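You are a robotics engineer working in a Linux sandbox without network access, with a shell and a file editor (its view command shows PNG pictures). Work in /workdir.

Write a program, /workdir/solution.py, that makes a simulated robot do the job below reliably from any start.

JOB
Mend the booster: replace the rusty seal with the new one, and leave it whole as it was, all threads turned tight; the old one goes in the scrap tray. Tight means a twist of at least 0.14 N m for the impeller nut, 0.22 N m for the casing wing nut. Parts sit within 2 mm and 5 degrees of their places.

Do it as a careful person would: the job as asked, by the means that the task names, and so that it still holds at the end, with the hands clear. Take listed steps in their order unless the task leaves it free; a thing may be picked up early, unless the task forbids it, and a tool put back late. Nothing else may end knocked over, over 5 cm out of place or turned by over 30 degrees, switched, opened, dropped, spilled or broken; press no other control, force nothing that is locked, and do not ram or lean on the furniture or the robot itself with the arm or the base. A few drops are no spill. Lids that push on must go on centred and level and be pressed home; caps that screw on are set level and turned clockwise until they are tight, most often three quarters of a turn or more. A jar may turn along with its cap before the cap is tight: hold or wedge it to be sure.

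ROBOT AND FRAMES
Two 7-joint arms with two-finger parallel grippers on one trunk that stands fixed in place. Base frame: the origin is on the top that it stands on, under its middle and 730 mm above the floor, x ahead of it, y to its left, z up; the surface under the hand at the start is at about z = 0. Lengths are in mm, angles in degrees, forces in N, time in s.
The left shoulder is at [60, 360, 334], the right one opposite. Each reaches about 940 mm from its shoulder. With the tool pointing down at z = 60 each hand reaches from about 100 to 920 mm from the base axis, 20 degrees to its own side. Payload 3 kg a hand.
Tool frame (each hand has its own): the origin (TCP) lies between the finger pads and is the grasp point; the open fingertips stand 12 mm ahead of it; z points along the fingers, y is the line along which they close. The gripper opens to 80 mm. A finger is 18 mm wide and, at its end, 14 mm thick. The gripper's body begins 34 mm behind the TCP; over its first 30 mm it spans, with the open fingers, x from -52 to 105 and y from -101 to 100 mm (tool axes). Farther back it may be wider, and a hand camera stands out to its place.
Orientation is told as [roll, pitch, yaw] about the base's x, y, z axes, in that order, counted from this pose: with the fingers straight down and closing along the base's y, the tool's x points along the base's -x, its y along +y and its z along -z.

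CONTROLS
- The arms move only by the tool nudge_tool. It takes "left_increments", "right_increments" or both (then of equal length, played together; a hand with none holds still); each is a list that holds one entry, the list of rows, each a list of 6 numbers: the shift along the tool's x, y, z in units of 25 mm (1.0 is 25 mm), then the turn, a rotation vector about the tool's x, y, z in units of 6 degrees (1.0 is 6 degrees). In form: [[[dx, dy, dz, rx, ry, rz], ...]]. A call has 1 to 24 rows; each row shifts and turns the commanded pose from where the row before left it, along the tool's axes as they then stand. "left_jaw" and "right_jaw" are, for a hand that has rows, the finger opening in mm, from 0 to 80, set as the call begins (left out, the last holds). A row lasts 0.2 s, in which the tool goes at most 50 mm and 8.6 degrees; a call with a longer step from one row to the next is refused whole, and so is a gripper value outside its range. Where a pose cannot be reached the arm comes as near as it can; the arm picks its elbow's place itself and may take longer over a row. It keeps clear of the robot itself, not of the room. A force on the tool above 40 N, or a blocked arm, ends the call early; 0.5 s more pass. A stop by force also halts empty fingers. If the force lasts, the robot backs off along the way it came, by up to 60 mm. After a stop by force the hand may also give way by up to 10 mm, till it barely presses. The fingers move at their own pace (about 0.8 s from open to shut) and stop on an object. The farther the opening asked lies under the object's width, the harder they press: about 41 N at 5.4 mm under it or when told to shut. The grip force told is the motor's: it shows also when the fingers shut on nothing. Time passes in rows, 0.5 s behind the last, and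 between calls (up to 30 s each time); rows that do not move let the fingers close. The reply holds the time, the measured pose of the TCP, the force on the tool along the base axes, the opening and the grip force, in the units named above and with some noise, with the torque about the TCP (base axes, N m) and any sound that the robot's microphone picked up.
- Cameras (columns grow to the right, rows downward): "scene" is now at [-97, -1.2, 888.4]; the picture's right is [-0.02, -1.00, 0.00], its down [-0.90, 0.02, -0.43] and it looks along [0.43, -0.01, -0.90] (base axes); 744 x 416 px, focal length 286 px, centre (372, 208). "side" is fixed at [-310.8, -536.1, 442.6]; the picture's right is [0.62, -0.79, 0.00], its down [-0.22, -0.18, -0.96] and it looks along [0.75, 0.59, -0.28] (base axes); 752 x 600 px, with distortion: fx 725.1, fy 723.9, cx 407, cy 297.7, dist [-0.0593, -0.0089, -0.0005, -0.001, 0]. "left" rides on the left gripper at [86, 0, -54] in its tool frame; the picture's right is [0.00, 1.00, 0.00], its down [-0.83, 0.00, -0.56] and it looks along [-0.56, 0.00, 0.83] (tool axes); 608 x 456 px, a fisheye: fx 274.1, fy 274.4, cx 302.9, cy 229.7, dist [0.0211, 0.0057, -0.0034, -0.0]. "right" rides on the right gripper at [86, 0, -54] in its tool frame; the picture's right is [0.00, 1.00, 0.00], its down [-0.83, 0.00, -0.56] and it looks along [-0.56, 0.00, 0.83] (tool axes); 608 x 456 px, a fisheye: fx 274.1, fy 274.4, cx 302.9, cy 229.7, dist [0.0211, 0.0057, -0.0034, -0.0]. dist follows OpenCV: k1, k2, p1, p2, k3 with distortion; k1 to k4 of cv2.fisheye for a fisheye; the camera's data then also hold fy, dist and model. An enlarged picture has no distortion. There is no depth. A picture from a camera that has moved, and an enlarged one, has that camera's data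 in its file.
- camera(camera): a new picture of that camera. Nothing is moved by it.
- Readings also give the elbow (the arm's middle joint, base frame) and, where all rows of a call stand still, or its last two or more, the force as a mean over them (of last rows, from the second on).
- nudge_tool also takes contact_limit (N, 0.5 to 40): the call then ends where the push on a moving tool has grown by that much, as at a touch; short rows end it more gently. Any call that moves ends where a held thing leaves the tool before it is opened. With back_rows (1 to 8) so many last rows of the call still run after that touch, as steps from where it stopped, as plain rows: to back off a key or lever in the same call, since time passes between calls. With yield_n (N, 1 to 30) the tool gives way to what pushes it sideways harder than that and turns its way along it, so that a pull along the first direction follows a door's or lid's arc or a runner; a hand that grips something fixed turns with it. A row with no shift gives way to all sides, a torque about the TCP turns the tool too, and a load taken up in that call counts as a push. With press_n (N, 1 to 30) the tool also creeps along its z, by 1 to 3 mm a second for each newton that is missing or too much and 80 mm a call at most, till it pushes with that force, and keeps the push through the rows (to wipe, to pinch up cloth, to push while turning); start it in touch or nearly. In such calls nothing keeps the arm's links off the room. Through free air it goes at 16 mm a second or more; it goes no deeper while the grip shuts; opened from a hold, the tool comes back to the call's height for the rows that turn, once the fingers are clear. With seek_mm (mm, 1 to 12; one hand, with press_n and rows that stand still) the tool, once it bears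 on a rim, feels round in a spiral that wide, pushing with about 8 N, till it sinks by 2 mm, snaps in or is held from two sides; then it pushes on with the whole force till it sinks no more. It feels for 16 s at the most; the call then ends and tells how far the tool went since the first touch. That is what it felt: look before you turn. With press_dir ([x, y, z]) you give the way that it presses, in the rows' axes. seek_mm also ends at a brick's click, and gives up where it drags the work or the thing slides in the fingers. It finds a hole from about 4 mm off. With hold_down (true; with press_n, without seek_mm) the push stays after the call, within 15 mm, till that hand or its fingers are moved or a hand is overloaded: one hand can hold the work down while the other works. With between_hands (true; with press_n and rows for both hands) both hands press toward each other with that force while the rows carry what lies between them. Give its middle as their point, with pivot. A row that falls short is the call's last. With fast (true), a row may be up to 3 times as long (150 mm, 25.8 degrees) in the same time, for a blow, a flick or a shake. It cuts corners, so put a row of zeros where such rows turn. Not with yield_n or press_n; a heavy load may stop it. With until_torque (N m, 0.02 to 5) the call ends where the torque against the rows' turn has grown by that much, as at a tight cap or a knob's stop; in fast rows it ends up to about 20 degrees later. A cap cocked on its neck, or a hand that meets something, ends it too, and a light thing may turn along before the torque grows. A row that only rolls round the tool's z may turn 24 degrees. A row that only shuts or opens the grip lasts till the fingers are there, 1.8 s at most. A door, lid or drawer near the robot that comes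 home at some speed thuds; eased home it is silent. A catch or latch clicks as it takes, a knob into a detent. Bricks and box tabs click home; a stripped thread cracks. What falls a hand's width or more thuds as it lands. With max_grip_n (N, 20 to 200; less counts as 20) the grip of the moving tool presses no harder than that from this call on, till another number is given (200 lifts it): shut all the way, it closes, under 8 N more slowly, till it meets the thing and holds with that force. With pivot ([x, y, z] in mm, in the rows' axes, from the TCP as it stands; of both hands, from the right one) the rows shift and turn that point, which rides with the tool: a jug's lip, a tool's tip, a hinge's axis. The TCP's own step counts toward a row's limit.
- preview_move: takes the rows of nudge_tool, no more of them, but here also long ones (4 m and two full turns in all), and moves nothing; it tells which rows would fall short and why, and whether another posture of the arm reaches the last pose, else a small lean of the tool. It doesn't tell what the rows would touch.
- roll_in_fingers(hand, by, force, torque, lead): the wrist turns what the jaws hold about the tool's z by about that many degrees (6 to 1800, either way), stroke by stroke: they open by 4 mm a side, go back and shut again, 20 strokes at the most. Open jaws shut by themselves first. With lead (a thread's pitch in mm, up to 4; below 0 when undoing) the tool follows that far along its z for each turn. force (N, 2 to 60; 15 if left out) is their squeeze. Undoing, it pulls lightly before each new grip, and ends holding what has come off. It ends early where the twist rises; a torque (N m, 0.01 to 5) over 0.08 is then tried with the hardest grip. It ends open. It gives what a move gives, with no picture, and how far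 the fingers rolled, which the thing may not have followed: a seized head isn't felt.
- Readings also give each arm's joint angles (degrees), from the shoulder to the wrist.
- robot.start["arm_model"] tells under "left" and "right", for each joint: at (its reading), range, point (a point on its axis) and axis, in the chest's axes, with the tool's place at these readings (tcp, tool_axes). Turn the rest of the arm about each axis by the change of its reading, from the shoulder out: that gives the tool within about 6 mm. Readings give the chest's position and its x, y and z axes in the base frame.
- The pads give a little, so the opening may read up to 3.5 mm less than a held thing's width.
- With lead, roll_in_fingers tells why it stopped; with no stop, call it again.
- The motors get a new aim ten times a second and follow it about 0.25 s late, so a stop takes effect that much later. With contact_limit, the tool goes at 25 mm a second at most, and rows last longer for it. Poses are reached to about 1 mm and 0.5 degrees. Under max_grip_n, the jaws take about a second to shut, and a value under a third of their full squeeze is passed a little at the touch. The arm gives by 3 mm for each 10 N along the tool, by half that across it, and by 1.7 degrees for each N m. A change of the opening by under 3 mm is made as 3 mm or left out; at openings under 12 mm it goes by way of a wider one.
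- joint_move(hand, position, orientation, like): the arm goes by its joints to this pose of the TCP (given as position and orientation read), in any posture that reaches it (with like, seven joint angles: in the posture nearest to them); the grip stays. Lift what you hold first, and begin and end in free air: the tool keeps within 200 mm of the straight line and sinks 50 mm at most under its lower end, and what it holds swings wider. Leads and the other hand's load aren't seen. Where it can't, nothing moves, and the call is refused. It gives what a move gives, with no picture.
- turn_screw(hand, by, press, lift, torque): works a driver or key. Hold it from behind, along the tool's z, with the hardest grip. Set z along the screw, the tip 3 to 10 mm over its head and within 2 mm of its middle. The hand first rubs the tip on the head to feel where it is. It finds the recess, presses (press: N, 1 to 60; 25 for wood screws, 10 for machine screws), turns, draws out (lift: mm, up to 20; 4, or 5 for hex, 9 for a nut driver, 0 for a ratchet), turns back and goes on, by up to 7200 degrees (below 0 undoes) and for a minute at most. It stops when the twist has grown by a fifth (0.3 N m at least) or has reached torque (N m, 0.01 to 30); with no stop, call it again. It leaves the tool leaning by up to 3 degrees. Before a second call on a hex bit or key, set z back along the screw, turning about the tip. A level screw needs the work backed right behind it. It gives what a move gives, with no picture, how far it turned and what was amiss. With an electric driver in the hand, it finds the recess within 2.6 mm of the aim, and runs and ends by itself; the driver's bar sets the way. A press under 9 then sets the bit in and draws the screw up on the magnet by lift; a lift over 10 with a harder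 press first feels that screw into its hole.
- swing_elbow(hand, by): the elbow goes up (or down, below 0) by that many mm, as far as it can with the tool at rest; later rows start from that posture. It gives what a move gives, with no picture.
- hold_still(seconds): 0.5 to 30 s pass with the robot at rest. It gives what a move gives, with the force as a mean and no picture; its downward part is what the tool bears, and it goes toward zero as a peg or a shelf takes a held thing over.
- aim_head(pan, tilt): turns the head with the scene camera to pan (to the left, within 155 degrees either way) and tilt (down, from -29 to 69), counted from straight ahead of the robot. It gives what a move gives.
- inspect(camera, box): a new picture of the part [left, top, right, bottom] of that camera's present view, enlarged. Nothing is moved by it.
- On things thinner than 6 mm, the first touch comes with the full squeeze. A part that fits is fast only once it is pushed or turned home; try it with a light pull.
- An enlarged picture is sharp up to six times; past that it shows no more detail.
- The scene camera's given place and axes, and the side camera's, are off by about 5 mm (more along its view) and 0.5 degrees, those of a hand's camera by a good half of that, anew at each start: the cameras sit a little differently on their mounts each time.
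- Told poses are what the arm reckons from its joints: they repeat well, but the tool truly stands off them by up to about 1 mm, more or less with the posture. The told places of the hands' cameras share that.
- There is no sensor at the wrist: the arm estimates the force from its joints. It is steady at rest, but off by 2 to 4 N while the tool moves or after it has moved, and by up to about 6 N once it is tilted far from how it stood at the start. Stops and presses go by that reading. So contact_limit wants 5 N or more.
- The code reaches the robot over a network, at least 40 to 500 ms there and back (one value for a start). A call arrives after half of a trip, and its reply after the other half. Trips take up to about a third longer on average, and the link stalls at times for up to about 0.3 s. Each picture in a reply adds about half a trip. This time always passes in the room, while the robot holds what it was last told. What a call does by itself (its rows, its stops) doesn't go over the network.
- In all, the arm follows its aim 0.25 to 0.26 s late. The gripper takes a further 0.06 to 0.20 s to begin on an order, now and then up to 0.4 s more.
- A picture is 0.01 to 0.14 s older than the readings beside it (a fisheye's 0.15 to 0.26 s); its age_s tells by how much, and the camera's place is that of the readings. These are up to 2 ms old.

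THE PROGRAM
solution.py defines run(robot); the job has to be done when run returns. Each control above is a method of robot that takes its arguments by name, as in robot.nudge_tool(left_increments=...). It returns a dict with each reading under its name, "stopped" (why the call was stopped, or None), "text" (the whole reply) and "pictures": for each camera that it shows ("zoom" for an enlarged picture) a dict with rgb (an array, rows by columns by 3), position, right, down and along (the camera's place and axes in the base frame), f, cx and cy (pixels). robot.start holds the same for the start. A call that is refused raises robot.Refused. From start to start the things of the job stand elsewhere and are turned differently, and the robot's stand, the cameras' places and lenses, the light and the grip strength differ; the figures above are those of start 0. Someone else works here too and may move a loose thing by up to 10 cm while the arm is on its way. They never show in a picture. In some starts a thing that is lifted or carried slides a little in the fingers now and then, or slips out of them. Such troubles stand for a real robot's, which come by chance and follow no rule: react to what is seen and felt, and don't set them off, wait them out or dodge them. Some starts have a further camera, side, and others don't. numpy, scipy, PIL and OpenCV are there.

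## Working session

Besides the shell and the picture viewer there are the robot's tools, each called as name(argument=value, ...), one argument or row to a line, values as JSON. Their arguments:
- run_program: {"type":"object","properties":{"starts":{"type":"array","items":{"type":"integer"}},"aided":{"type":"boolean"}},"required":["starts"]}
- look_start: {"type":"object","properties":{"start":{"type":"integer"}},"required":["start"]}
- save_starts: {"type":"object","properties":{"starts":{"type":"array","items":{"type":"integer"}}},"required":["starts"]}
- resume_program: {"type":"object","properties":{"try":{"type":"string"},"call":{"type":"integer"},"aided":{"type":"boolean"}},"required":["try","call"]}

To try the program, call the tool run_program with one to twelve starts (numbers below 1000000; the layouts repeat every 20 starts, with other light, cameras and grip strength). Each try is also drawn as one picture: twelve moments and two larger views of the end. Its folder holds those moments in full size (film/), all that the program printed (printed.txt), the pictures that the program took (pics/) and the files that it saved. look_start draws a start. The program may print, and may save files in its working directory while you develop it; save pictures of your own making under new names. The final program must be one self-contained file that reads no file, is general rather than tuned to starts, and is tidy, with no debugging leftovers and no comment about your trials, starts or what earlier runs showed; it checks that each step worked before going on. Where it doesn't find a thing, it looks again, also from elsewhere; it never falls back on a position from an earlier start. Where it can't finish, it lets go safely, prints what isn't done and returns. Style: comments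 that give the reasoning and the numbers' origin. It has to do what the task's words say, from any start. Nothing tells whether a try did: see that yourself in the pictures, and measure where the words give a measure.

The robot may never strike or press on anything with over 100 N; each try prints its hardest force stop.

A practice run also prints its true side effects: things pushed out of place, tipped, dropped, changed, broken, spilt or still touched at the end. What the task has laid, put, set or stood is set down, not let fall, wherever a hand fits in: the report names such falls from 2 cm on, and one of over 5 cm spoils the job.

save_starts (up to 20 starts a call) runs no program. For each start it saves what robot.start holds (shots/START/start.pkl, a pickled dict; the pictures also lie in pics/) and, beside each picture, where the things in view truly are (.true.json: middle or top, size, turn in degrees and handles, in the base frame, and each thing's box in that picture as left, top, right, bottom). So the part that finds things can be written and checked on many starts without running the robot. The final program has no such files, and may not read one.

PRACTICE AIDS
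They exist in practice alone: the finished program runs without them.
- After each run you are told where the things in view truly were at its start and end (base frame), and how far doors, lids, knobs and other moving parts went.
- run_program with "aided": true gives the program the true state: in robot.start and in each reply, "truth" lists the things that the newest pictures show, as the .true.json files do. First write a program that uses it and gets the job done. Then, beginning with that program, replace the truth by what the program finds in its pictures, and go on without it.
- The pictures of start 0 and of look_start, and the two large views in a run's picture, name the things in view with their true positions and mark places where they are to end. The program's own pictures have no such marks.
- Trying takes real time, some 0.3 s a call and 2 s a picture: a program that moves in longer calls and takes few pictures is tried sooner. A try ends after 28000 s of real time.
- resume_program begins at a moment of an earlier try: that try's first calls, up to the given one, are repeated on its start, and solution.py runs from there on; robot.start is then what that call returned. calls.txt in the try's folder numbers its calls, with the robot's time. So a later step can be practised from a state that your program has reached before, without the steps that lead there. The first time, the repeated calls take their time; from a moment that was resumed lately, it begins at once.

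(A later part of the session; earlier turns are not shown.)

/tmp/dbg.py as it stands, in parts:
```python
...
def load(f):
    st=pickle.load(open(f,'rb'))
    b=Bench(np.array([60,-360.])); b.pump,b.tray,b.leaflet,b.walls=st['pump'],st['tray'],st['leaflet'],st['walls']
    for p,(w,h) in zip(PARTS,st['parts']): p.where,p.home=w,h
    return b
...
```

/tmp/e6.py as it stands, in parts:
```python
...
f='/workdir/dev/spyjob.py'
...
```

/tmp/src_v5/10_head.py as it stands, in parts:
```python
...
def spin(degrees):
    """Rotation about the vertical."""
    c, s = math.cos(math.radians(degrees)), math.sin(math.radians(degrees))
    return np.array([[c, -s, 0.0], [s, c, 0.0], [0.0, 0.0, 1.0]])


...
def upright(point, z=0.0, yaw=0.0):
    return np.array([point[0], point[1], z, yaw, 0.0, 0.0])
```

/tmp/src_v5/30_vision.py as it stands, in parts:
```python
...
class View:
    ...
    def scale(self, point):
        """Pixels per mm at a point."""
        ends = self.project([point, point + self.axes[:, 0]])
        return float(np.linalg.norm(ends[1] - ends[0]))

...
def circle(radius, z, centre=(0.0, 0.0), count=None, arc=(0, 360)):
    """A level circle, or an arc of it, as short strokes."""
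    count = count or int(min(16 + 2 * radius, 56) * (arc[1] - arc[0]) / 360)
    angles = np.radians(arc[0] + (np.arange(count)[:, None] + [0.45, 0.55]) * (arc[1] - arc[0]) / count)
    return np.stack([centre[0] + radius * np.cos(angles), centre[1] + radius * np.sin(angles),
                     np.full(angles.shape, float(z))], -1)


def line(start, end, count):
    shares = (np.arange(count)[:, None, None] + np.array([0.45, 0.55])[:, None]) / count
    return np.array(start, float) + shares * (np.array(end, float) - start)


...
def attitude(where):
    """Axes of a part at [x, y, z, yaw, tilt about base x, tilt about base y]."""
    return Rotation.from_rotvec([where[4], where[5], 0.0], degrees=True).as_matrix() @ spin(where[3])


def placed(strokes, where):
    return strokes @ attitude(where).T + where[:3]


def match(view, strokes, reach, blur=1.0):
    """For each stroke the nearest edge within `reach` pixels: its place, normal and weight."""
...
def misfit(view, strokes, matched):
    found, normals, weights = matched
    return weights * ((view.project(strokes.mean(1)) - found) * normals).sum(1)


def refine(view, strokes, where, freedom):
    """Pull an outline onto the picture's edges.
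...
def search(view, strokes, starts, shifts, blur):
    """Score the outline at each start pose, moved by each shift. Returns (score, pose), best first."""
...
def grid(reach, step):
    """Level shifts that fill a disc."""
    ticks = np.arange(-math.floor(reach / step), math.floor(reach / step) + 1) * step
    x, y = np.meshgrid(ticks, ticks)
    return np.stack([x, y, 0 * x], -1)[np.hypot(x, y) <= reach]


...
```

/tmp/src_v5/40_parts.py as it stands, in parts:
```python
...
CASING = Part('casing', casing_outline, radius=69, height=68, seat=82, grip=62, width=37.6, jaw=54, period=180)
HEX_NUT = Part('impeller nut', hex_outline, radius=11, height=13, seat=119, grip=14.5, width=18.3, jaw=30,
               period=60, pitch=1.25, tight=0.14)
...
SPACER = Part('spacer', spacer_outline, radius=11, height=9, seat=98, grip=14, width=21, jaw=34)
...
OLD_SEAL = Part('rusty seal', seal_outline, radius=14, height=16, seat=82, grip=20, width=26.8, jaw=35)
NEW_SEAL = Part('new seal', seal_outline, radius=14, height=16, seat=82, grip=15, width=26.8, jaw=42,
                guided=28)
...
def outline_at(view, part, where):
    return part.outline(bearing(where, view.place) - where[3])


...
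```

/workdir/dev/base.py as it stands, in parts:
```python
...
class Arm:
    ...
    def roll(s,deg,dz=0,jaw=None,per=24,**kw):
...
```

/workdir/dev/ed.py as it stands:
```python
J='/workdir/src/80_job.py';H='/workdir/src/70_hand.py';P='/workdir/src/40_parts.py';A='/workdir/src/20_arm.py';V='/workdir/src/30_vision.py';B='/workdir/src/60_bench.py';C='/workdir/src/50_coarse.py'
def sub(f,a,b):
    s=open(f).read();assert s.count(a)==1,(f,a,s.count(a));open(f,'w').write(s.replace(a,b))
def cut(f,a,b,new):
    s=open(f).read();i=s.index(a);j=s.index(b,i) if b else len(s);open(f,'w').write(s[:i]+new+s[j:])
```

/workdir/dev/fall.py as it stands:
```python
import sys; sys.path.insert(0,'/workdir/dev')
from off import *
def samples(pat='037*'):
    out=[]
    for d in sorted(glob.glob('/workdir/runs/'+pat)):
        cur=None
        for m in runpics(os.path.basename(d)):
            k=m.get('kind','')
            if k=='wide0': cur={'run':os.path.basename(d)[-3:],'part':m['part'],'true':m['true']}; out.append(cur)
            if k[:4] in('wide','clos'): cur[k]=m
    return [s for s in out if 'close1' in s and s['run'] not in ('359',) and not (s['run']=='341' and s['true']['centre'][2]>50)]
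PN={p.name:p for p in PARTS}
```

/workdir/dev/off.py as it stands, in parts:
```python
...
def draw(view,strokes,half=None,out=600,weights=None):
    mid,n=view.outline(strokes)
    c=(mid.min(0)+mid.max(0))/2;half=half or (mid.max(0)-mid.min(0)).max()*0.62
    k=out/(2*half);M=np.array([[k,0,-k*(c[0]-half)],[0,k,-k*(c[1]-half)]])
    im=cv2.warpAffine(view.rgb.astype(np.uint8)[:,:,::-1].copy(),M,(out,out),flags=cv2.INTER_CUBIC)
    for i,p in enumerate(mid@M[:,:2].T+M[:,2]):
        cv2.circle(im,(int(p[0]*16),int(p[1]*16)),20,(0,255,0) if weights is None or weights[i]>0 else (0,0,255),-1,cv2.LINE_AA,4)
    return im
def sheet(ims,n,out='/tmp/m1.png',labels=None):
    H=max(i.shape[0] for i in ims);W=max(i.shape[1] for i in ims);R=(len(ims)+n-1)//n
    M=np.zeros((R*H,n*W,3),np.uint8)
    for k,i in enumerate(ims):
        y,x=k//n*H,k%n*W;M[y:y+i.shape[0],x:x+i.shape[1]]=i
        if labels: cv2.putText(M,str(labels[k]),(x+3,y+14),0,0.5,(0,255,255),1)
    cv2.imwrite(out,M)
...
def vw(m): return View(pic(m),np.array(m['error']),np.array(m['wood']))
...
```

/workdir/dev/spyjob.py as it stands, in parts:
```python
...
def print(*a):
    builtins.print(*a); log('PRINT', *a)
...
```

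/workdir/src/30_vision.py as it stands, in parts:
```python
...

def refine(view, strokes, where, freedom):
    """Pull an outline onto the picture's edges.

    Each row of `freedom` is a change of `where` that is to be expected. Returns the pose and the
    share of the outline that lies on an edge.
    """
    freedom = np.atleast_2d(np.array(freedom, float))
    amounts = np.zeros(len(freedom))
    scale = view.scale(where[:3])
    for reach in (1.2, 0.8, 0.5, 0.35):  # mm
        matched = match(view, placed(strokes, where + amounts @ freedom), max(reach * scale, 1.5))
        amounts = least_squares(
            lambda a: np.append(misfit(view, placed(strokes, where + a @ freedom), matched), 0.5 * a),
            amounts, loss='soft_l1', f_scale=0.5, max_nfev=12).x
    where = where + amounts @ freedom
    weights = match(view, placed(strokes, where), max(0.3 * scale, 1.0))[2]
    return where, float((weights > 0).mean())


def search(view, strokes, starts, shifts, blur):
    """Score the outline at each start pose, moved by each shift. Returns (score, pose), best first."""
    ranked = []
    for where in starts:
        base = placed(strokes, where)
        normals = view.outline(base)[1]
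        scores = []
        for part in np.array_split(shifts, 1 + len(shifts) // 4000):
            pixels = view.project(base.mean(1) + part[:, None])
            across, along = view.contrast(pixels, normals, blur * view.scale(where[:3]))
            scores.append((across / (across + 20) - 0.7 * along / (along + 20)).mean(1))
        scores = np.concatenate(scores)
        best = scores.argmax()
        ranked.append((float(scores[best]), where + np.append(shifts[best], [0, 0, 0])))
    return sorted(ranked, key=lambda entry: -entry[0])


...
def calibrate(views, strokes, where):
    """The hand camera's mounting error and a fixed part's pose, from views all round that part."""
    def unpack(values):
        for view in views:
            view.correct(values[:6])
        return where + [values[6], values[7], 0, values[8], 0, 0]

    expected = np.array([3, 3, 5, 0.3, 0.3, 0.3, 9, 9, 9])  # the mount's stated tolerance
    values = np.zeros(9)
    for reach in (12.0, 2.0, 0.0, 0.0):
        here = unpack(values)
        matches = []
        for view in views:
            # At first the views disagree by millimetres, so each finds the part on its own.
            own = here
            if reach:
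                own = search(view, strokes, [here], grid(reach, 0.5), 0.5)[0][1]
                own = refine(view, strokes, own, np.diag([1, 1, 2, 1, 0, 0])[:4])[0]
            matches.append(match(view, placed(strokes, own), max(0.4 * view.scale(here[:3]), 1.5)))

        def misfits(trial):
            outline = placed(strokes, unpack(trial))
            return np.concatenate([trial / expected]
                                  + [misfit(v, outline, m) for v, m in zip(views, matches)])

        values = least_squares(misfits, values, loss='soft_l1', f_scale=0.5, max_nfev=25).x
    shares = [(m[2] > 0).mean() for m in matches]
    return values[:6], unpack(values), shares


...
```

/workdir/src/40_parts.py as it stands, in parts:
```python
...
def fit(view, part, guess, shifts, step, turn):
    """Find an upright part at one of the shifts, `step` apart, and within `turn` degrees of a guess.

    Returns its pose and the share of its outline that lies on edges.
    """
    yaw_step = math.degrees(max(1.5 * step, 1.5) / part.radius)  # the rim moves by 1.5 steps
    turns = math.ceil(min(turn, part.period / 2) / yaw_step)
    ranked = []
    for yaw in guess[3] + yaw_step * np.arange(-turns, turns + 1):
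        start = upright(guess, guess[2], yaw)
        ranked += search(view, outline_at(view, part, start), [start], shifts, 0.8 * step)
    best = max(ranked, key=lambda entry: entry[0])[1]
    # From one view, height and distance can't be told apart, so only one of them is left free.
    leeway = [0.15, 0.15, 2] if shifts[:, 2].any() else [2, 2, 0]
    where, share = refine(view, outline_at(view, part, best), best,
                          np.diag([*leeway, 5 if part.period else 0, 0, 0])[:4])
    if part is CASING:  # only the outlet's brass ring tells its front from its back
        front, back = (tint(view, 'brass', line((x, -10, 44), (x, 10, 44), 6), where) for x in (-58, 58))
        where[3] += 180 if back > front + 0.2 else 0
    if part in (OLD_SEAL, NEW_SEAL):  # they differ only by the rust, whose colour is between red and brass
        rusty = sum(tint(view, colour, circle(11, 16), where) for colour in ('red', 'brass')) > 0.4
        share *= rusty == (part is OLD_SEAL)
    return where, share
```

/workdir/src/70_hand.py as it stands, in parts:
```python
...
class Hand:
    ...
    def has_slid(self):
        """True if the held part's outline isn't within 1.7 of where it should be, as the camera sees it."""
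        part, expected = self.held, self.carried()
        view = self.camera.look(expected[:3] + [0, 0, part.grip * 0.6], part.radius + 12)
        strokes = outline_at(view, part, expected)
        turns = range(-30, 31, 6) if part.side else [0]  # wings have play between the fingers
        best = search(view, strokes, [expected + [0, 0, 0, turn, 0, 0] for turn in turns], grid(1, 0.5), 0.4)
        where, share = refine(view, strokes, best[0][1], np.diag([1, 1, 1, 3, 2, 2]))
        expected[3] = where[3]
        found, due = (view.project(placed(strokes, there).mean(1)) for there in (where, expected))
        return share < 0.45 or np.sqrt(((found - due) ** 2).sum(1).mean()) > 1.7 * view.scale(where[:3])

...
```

View /tmp/m1.png

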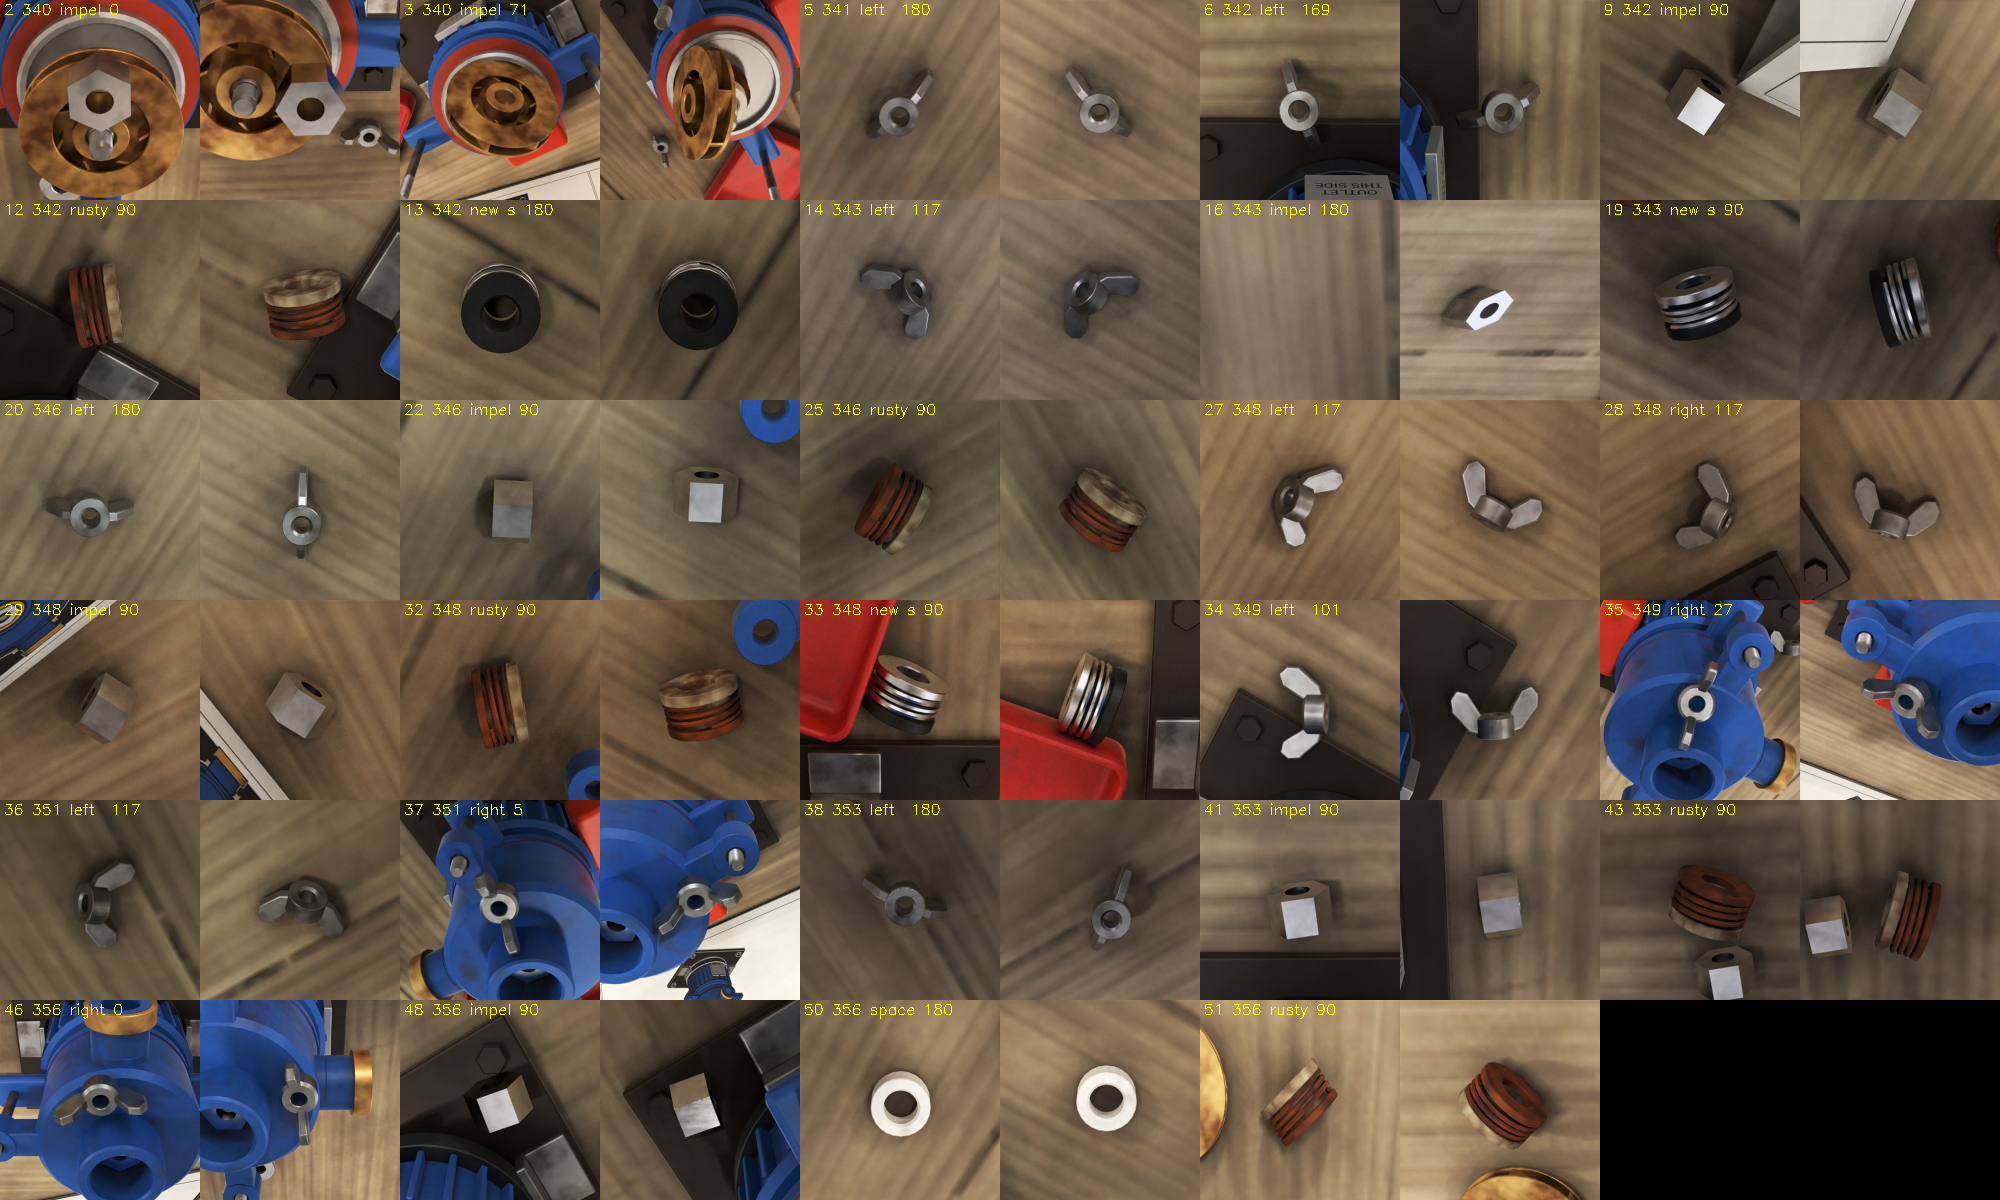

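```bash
cd /workdir && cat > /tmp/e.py <<'E'
import sys; sys.path.insert(0,'/workdir/dev')
from ed import *
cut(V,"def refine(","def search(",'''def refine(outlines, where, freedom):
    """Pull outlines, given as (view, strokes), onto the pictures' edges.

    Each row of `freedom` is a change of `where` that is to be expected. Returns the pose and the
    share of the outlines that lies on an edge.
    """
    def matches(there, reach, pixels):
        return [match(view, placed(strokes, there), max(reach * view.scale(where[:3]), pixels))
                for view, strokes in outlines]

    def misfits(trial):
        return np.concatenate([misfit(view, placed(strokes, where + trial @ freedom), edges)
                               for (view, strokes), edges in zip(outlines, matched)] + [0.5 * trial])

    amounts = np.zeros(len(freedom))
    for reach in (1.2, 0.8, 0.5, 0.35):  # mm
        matched = matches(where + amounts @ freedom, reach, 1.5)
        amounts = least_squares(misfits, amounts, loss='soft_l1', f_scale=0.5, max_nfev=12).x
    best = where + amounts @ freedom
    return best, float(np.concatenate([weights > 0 for _, _, weights in matches(best, 0.3, 1.0)]).mean())


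''')
sub(V,"own = refine(view, strokes, own,","own = refine([(view, strokes)], own,")
sub(P,"refine(view, outline_at(view, part, best), best,","refine([(view, outline_at(view, part, best))], best,")
sub(H,"refine(view, strokes, best[0][1],","refine([(view, strokes)], best[0][1],")
E
python3 /tmp/e.py
cat > src/45_fallen.py <<'E'


# ------------------------------------------------------------------ parts that have fallen
# They may lie anyhow, so they are modelled as bodies: edges [strokes' two ends, normals of two faces].

def prism(corners, rise):
    corners, rise = np.array(corners, float), np.array(rise, float)
    lasts, up = np.roll(corners, 1, 0), rise / np.linalg.norm(rise)
    sides = np.cross(corners - lasts, up)
    sides *= np.sign(sides[0] @ (corners[0] - corners.mean(0))) / np.linalg.norm(sides, axis=1)[:, None]
    edges = []
    for last, corner, side, beyond in zip(lasts, corners, sides, np.roll(sides, -1, 0)):
        for start, end, face in ((last, corner, -up), (last + rise, corner + rise, up),
                                 (corner, corner + rise, beyond)):
            strokes = line(start, end, math.ceil(np.linalg.norm(end - start) / 3))
            edges += [(*stroke, side, face) for stroke in strokes]
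    return np.array(edges)


def drum(radius, low, high, corners=None):
    count = corners or int(2.2 * radius + 4)
    return prism([spin(360 * i / count) @ [radius, 0, low] for i in range(count)], (0, 0, high - low))


def bore(radius, z, facing=1):
    """The rim of a hole, seen from above or, facing -1, from below."""
    return np.array([(*stroke, (0, 0, facing), (0, 0, 0)) for stroke in circle(radius, z, count=int(2 * radius + 4))])


WING = [(8, 2.5), (16.5, 10), (18.8, 15.5), (17, 19), (13, 19), (8, 14), (6, 9)]
BODIES = {
    wing_outline: [drum(8, 0.3, 8.3), bore(3.4, 8.5), bore(3.4, 0.3, -1)]
    + [prism([(side * x, -2, z) for x, z in WING], (0, 4, 0)) for side in (-1, 1)],
    hex_outline: [drum(10.97, 0, 13, 6), bore(4.2, 13), bore(4.2, 0, -1)],
    seal_outline: [drum(13.9, 0.3, 15.8), bore(6.4, 15.7), bore(6.4, 0.3, -1)],
    spacer_outline: [drum(10.9, 0.2, 8.8), bore(6.3, 8.6), bore(6.3, 0.4, -1)],
    impeller_outline: [drum(29, 0.2, 9.6), bore(17.05, 9.6), bore(10, 11.7), bore(5.35, 11.6), bore(5.35, 0.2, -1)],
    casing_outline: [drum(18.7, 50, 68), bore(14.25, 68.3), bore(36.9, 45.15), bore(39.9, 41.75)]}


def visible(body, toward):
    """The strokes of a body that show from that side: sharp edges, and the flanks of what is round."""
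    facing = body[:, 2:] @ toward > 0
    sharp = (body[:, 2] * body[:, 3]).sum(1) < 0.8
    return body[np.where(sharp, facing.any(1), facing[:, 0] != facing[:, 1]), :2]


def attitudes(part):
    """All the ways in which a part can lie, so close that its rim moves by 4.5 from one to the next."""
    step = math.degrees(4.5 / min(part.radius, 40))
    most = 50 if part is CASING else 90 if part in (HEX_NUT, SPACER, OLD_SEAL, NEW_SEAL) else 180
    for tilt in np.linspace(0, most, math.ceil(most / step) + 1):
        headings = max(math.ceil(360 * math.sin(math.radians(tilt)) / step), 1)
        for heading, yaw in itertools.product(np.arange(0, 360, 360 / headings),
                                              np.arange(0, 1 if part is CASING else part.period or 1, step)):
            yield attitude([0, 0, 0, yaw, *spin(heading)[:2, 0] * tilt])


def crossing(views, points):
    """Where the rays from the cameras through these points come closest."""
    rays = [(point - view.place) / np.linalg.norm(point - view.place) for view, point in zip(views, points)]
    across = [np.eye(3) - np.outer(ray, ray) for ray in rays]
    return np.linalg.solve(sum(across), sum(a @ view.place for a, view in zip(across, views)))


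def fit_fallen(views, part, guess, reach, top=12):
    body = np.concatenate(BODIES[part.outline]) - np.outer([1, 1, 0, 0], [0, 0, part.height / 2])
    start, shifts = upright(guess, guess[2]), grid(reach, 1)

    def outlines(axes):
        return [(view, visible(body @ axes.T, view.place - guess[:3])) for view in views]

    ranked = []
    for axes in attitudes(part):
        found = [search(view, strokes, [start], shifts, 0.9)[0] for view, strokes in outlines(axes)]
        ranked.append((sum(score for score, _ in found), axes, [where[:3] for _, where in found]))
    fits = []
    for score, axes, points in sorted(ranked, key=lambda entry: -entry[0])[:top]:
        middle = crossing(views, points)
        for _ in range(2):
            where, share = refine(outlines(axes), upright(middle, middle[2]), np.diag([2, 2, 2, 8, 8, 8]))
            middle, axes = where[:3], attitude(where) @ axes
        fits.append((share, middle, axes, score, sum(len(s) for _, s in outlines(axes))))
    return fits, body
E
cat > /tmp/b.py <<'E'
import sys,time,pickle; sys.path.insert(0,'/workdir/dev')
from fall import *
S=samples(); k=int(sys.argv[1]); res={}
for i,s in enumerate(S):
    if i%2!=k or (len(sys.argv)>2 and str(i) not in sys.argv[2:]): continue
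    part=PN[s['part']]; views=[vw(s['close%d'%j]) for j in (0,1)]; t=s['true']; t0=time.time()
    fits,body=fit_fallen(views,part,np.array(s['close0']['middle']),14 if part is CASING else 7)
    res[i]=fits
    b=max(range(len(fits)),key=lambda j:fits[j][0]); share,m,ax,sc,n=fits[b]
    print(i,s['run'],part.name,'tilt',t['tilt'],'->%.0f'%np.degrees(np.arccos(ax[2,2])),'err',np.round(m-t['centre'],1),'share %.2f rank %d n %d sc %.2f'%(share,b,n,sc),'%.0fs'%(time.time()-t0),flush=True)
pickle.dump(res,open('/tmp/fits%d.pkl'%k,'wb'))
E
export OMP_NUM_THREADS=1; (python3 /tmp/b.py 0 > /tmp/a.txt 2>&1 & python3 /tmp/b.py 1 > /tmp/b.txt 2>&1; wait); sort -n /tmp/a.txt /tmp/b.txt
```

```text
0 340 left wing nut tilt 0 ->9 err [-0.4  0.1  0.6] share 0.46 rank 8 n 235 sc 0.50 7s
1 340 right wing nut tilt 0 ->3 err [ 0.  -0.3  1.4] share 0.65 rank 5 n 235 sc 0.51 7s
2 340 impeller nut tilt 0 ->0 err [ 0.1 -0.3  1. ] share 0.94 rank 0 n 136 sc 0.78 1s
3 340 impeller tilt 71 ->70 err [-0.6  0.4  0.3] share 0.82 rank 5 n 370 sc 0.73 2s
4 340 new seal tilt 0 ->1 err [-0.9 -0.1  1.6] share 0.94 rank 0 n 158 sc 1.14 1s
5 341 left wing nut tilt 180 ->174 err [0.1 1.7 1.4] share 0.39 rank 8 n 228 sc 0.53 7s
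6 342 left wing nut tilt 169 ->168 err [-0.  -0.1  2. ] share 0.56 rank 0 n 227 sc 0.64 7s
7 342 right wing nut tilt 0 ->8 err [ 0.3 -0.3  1.2] share 0.50 rank 5 n 243 sc 0.52 7s
8 342 casing tilt 0 ->0 err [-3.4 11.   1.5] share 0.51 rank 0 n 542 sc 0.79 5s
9 342 impeller nut tilt 90 ->90 err [-0.2  0.4  1.1] share 0.95 rank 1 n 136 sc 0.63 1s
10 342 impeller tilt 0 ->1 err [-0.5 -0.3  2.1] share 0.74 rank 0 n 370 sc 1.04 3s
11 342 spacer tilt 0 ->1 err [0.2 0.2 1. ] share 1.00 rank 4 n 126 sc 1.12 1s
12 342 rusty seal tilt 90 ->50 err [ 0.9  1.  -2.2] share 0.48 rank 6 n 158 sc 0.44 1s
13 342 new seal tilt 180 ->5 err [0.1 0.1 1.7] share 0.84 rank 0 n 158 sc 0.87 1s
14 343 left wing nut tilt 117 ->119 err [-0.5 -0.4  1.9] share 0.57 rank 9 n 225 sc 0.43 7s
15 343 right wing nut tilt 0 ->2 err [-0.8  0.3  1.1] share 0.60 rank 1 n 235 sc 0.55 7s
16 343 impeller nut tilt 180 ->10 err [-0.8 -8.5 -4.6] share 0.16 rank 8 n 136 sc 0.30 1s
17 343 impeller tilt 0 ->2 err [-0.6  0.1  1. ] share 0.81 rank 5 n 368 sc 0.85 3s
18 343 rusty seal tilt 0 ->2 err [0.1 0.1 1.7] share 0.85 rank 6 n 158 sc 0.64 1s
19 343 new seal tilt 90 ->91 err [-0.6  0.2  0.8] share 0.84 rank 3 n 158 sc 0.55 1s
20 346 left wing nut tilt 180 ->178 err [0.9 0.4 1.5] share 0.64 rank 0 n 227 sc 0.61 7s
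21 346 right wing nut tilt 0 ->1 err [0.9 0.2 1.1] share 0.67 rank 0 n 240 sc 0.55 7s
22 346 impeller nut tilt 90 ->90 err [0.4 0.2 1.8] share 0.88 rank 0 n 136 sc 0.77 1s
23 346 impeller tilt 0 ->1 err [-0.   0.4  2.5] share 0.74 rank 0 n 369 sc 0.97 3s
24 346 spacer tilt 0 ->1 err [1.1 0.  2.5] share 0.92 rank 0 n 124 sc 1.36 1s
25 346 rusty seal tilt 90 ->72 err [-0.6 -5.7 22.9] share 0.44 rank 4 n 158 sc 0.48 1s
26 346 new seal tilt 0 ->1 err [-0.   0.8  2.1] share 0.85 rank 8 n 158 sc 0.92 1s
27 348 left wing nut tilt 117 ->118 err [0.8 0.2 0. ] share 0.56 rank 1 n 219 sc 0.64 7s
28 348 right wing nut tilt 117 ->117 err [-0.4 -0.2  0.4] share 0.56 rank 7 n 226 sc 0.56 7s
29 348 impeller nut tilt 90 ->90 err [-0.2 -0.5  0.5] share 0.85 rank 0 n 136 sc 0.57 1s
30 348 impeller tilt 0 ->0 err [0.  0.1 0.4] share 0.80 rank 3 n 369 sc 0.89 3s
31 348 spacer tilt 0 ->0 err [ 0.2  0.  -0.4] share 0.99 rank 5 n 124 sc 1.05 1s
32 348 rusty seal tilt 90 ->92 err [ 3.6  2.1 -9.1] share 0.59 rank 0 n 158 sc 0.62 1s
33 348 new seal tilt 90 ->90 err [ 0.3  1.  -0.8] share 0.77 rank 0 n 158 sc 0.66 1s
34 349 left wing nut tilt 101 ->100 err [-0.2 -0.5  3. ] share 0.55 rank 0 n 234 sc 0.70 7s
35 349 right wing nut tilt 27 ->27 err [ 0.3 -0.4  0.5] share 0.65 rank 3 n 235 sc 0.62 7s
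36 351 left wing nut tilt 117 ->120 err [-0.6  0.7  1.2] share 0.53 rank 0 n 228 sc 0.52 7s
37 351 right wing nut tilt 5 ->5 err [-0.2 -0.1 -0.4] share 0.61 rank 2 n 243 sc 0.58 7s
38 353 left wing nut tilt 180 ->178 err [1.4 0.1 1. ] share 0.50 rank 0 n 228 sc 0.56 7s
39 353 right wing nut tilt 0 ->1 err [ 0.   0.6 -0.4] share 0.57 rank 5 n 241 sc 0.51 7s
40 353 casing tilt 0 ->1 err [7.6 9.2 0.4] share 0.67 rank 4 n 543 sc 0.63 5s
41 353 impeller nut tilt 90 ->93 err [ 0.5  0.6 -0. ] share 0.68 rank 2 n 136 sc 0.64 1s
42 353 impeller tilt 0 ->1 err [0.4 1.  0.4] share 0.92 rank 7 n 370 sc 0.75 3s
43 353 rusty seal tilt 90 ->90 err [-0.1  0.3  0.7] share 0.70 rank 1 n 158 sc 0.60 1s
44 353 new seal tilt 0 ->71 err [-3.1  5.   1.5] share 0.03 rank 0 n 158 sc 0.32 1s
45 356 left wing nut tilt 0 ->3 err [0.1 0.2 0.3] share 0.56 rank 0 n 240 sc 0.61 7s
46 356 right wing nut tilt 0 ->0 err [-0.1  0.6 -0.2] share 0.61 rank 2 n 238 sc 0.58 7s
47 356 casing tilt 0 ->1 err [9.1 7.6 0.3] share 0.65 rank 0 n 543 sc 0.80 5s
48 356 impeller nut tilt 90 ->90 err [0.4 0.4 0.2] share 0.82 rank 0 n 136 sc 0.66 1s
49 356 impeller tilt 0 ->177 err [-0.7  0.3 -1.2] share 0.83 rank 7 n 245 sc 0.90 3s
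50 356 spacer tilt 180 ->0 err [-0.2 -0.2  0.1] share 0.99 rank 4 n 124 sc 1.11 1s
51 356 rusty seal tilt 90 ->89 err [-2.4  3.1  0.5] share 0.57 rank 0 n 158 sc 0.78 1s
52 356 new seal tilt 0 ->1 err [-0.5 -0.1  0.7] share 0.94 rank 2 n 158 sc 0.99 1s
```

```bash
cd /workdir && cat > /tmp/c.py <<'E'
import sys,time,pickle; sys.path.insert(0,'/workdir/dev')
from fall import *
S=samples(); res={}
for k in (0,1): res.update(pickle.load(open('/tmp/fits%d.pkl'%k,'rb')))
ims=[];lab=[]
for i in map(int,sys.argv[1:]):
    s=S[i]; part=PN[s['part']]; body=np.concatenate(BODIES[part.outline]) - np.outer([1, 1, 0, 0], [0, 0, part.height / 2])
    share,m,ax,sc,n=max(res[i],key=lambda f:f[0])
    for j in (0,1):
        v=vw(s['close%d'%j]); st=visible(body@ax.T,v.place-m)+m
        ims.append(draw(v,st,out=450,weights=match(v,st,max(.3*v.scale(m),1))[2])); lab.append('%d %.2f'%(i,share))
sheet(ims,4,labels=lab)
E
python3 /tmp/c.py 34 27 20 35 19 32
```

```text
(no output)
```

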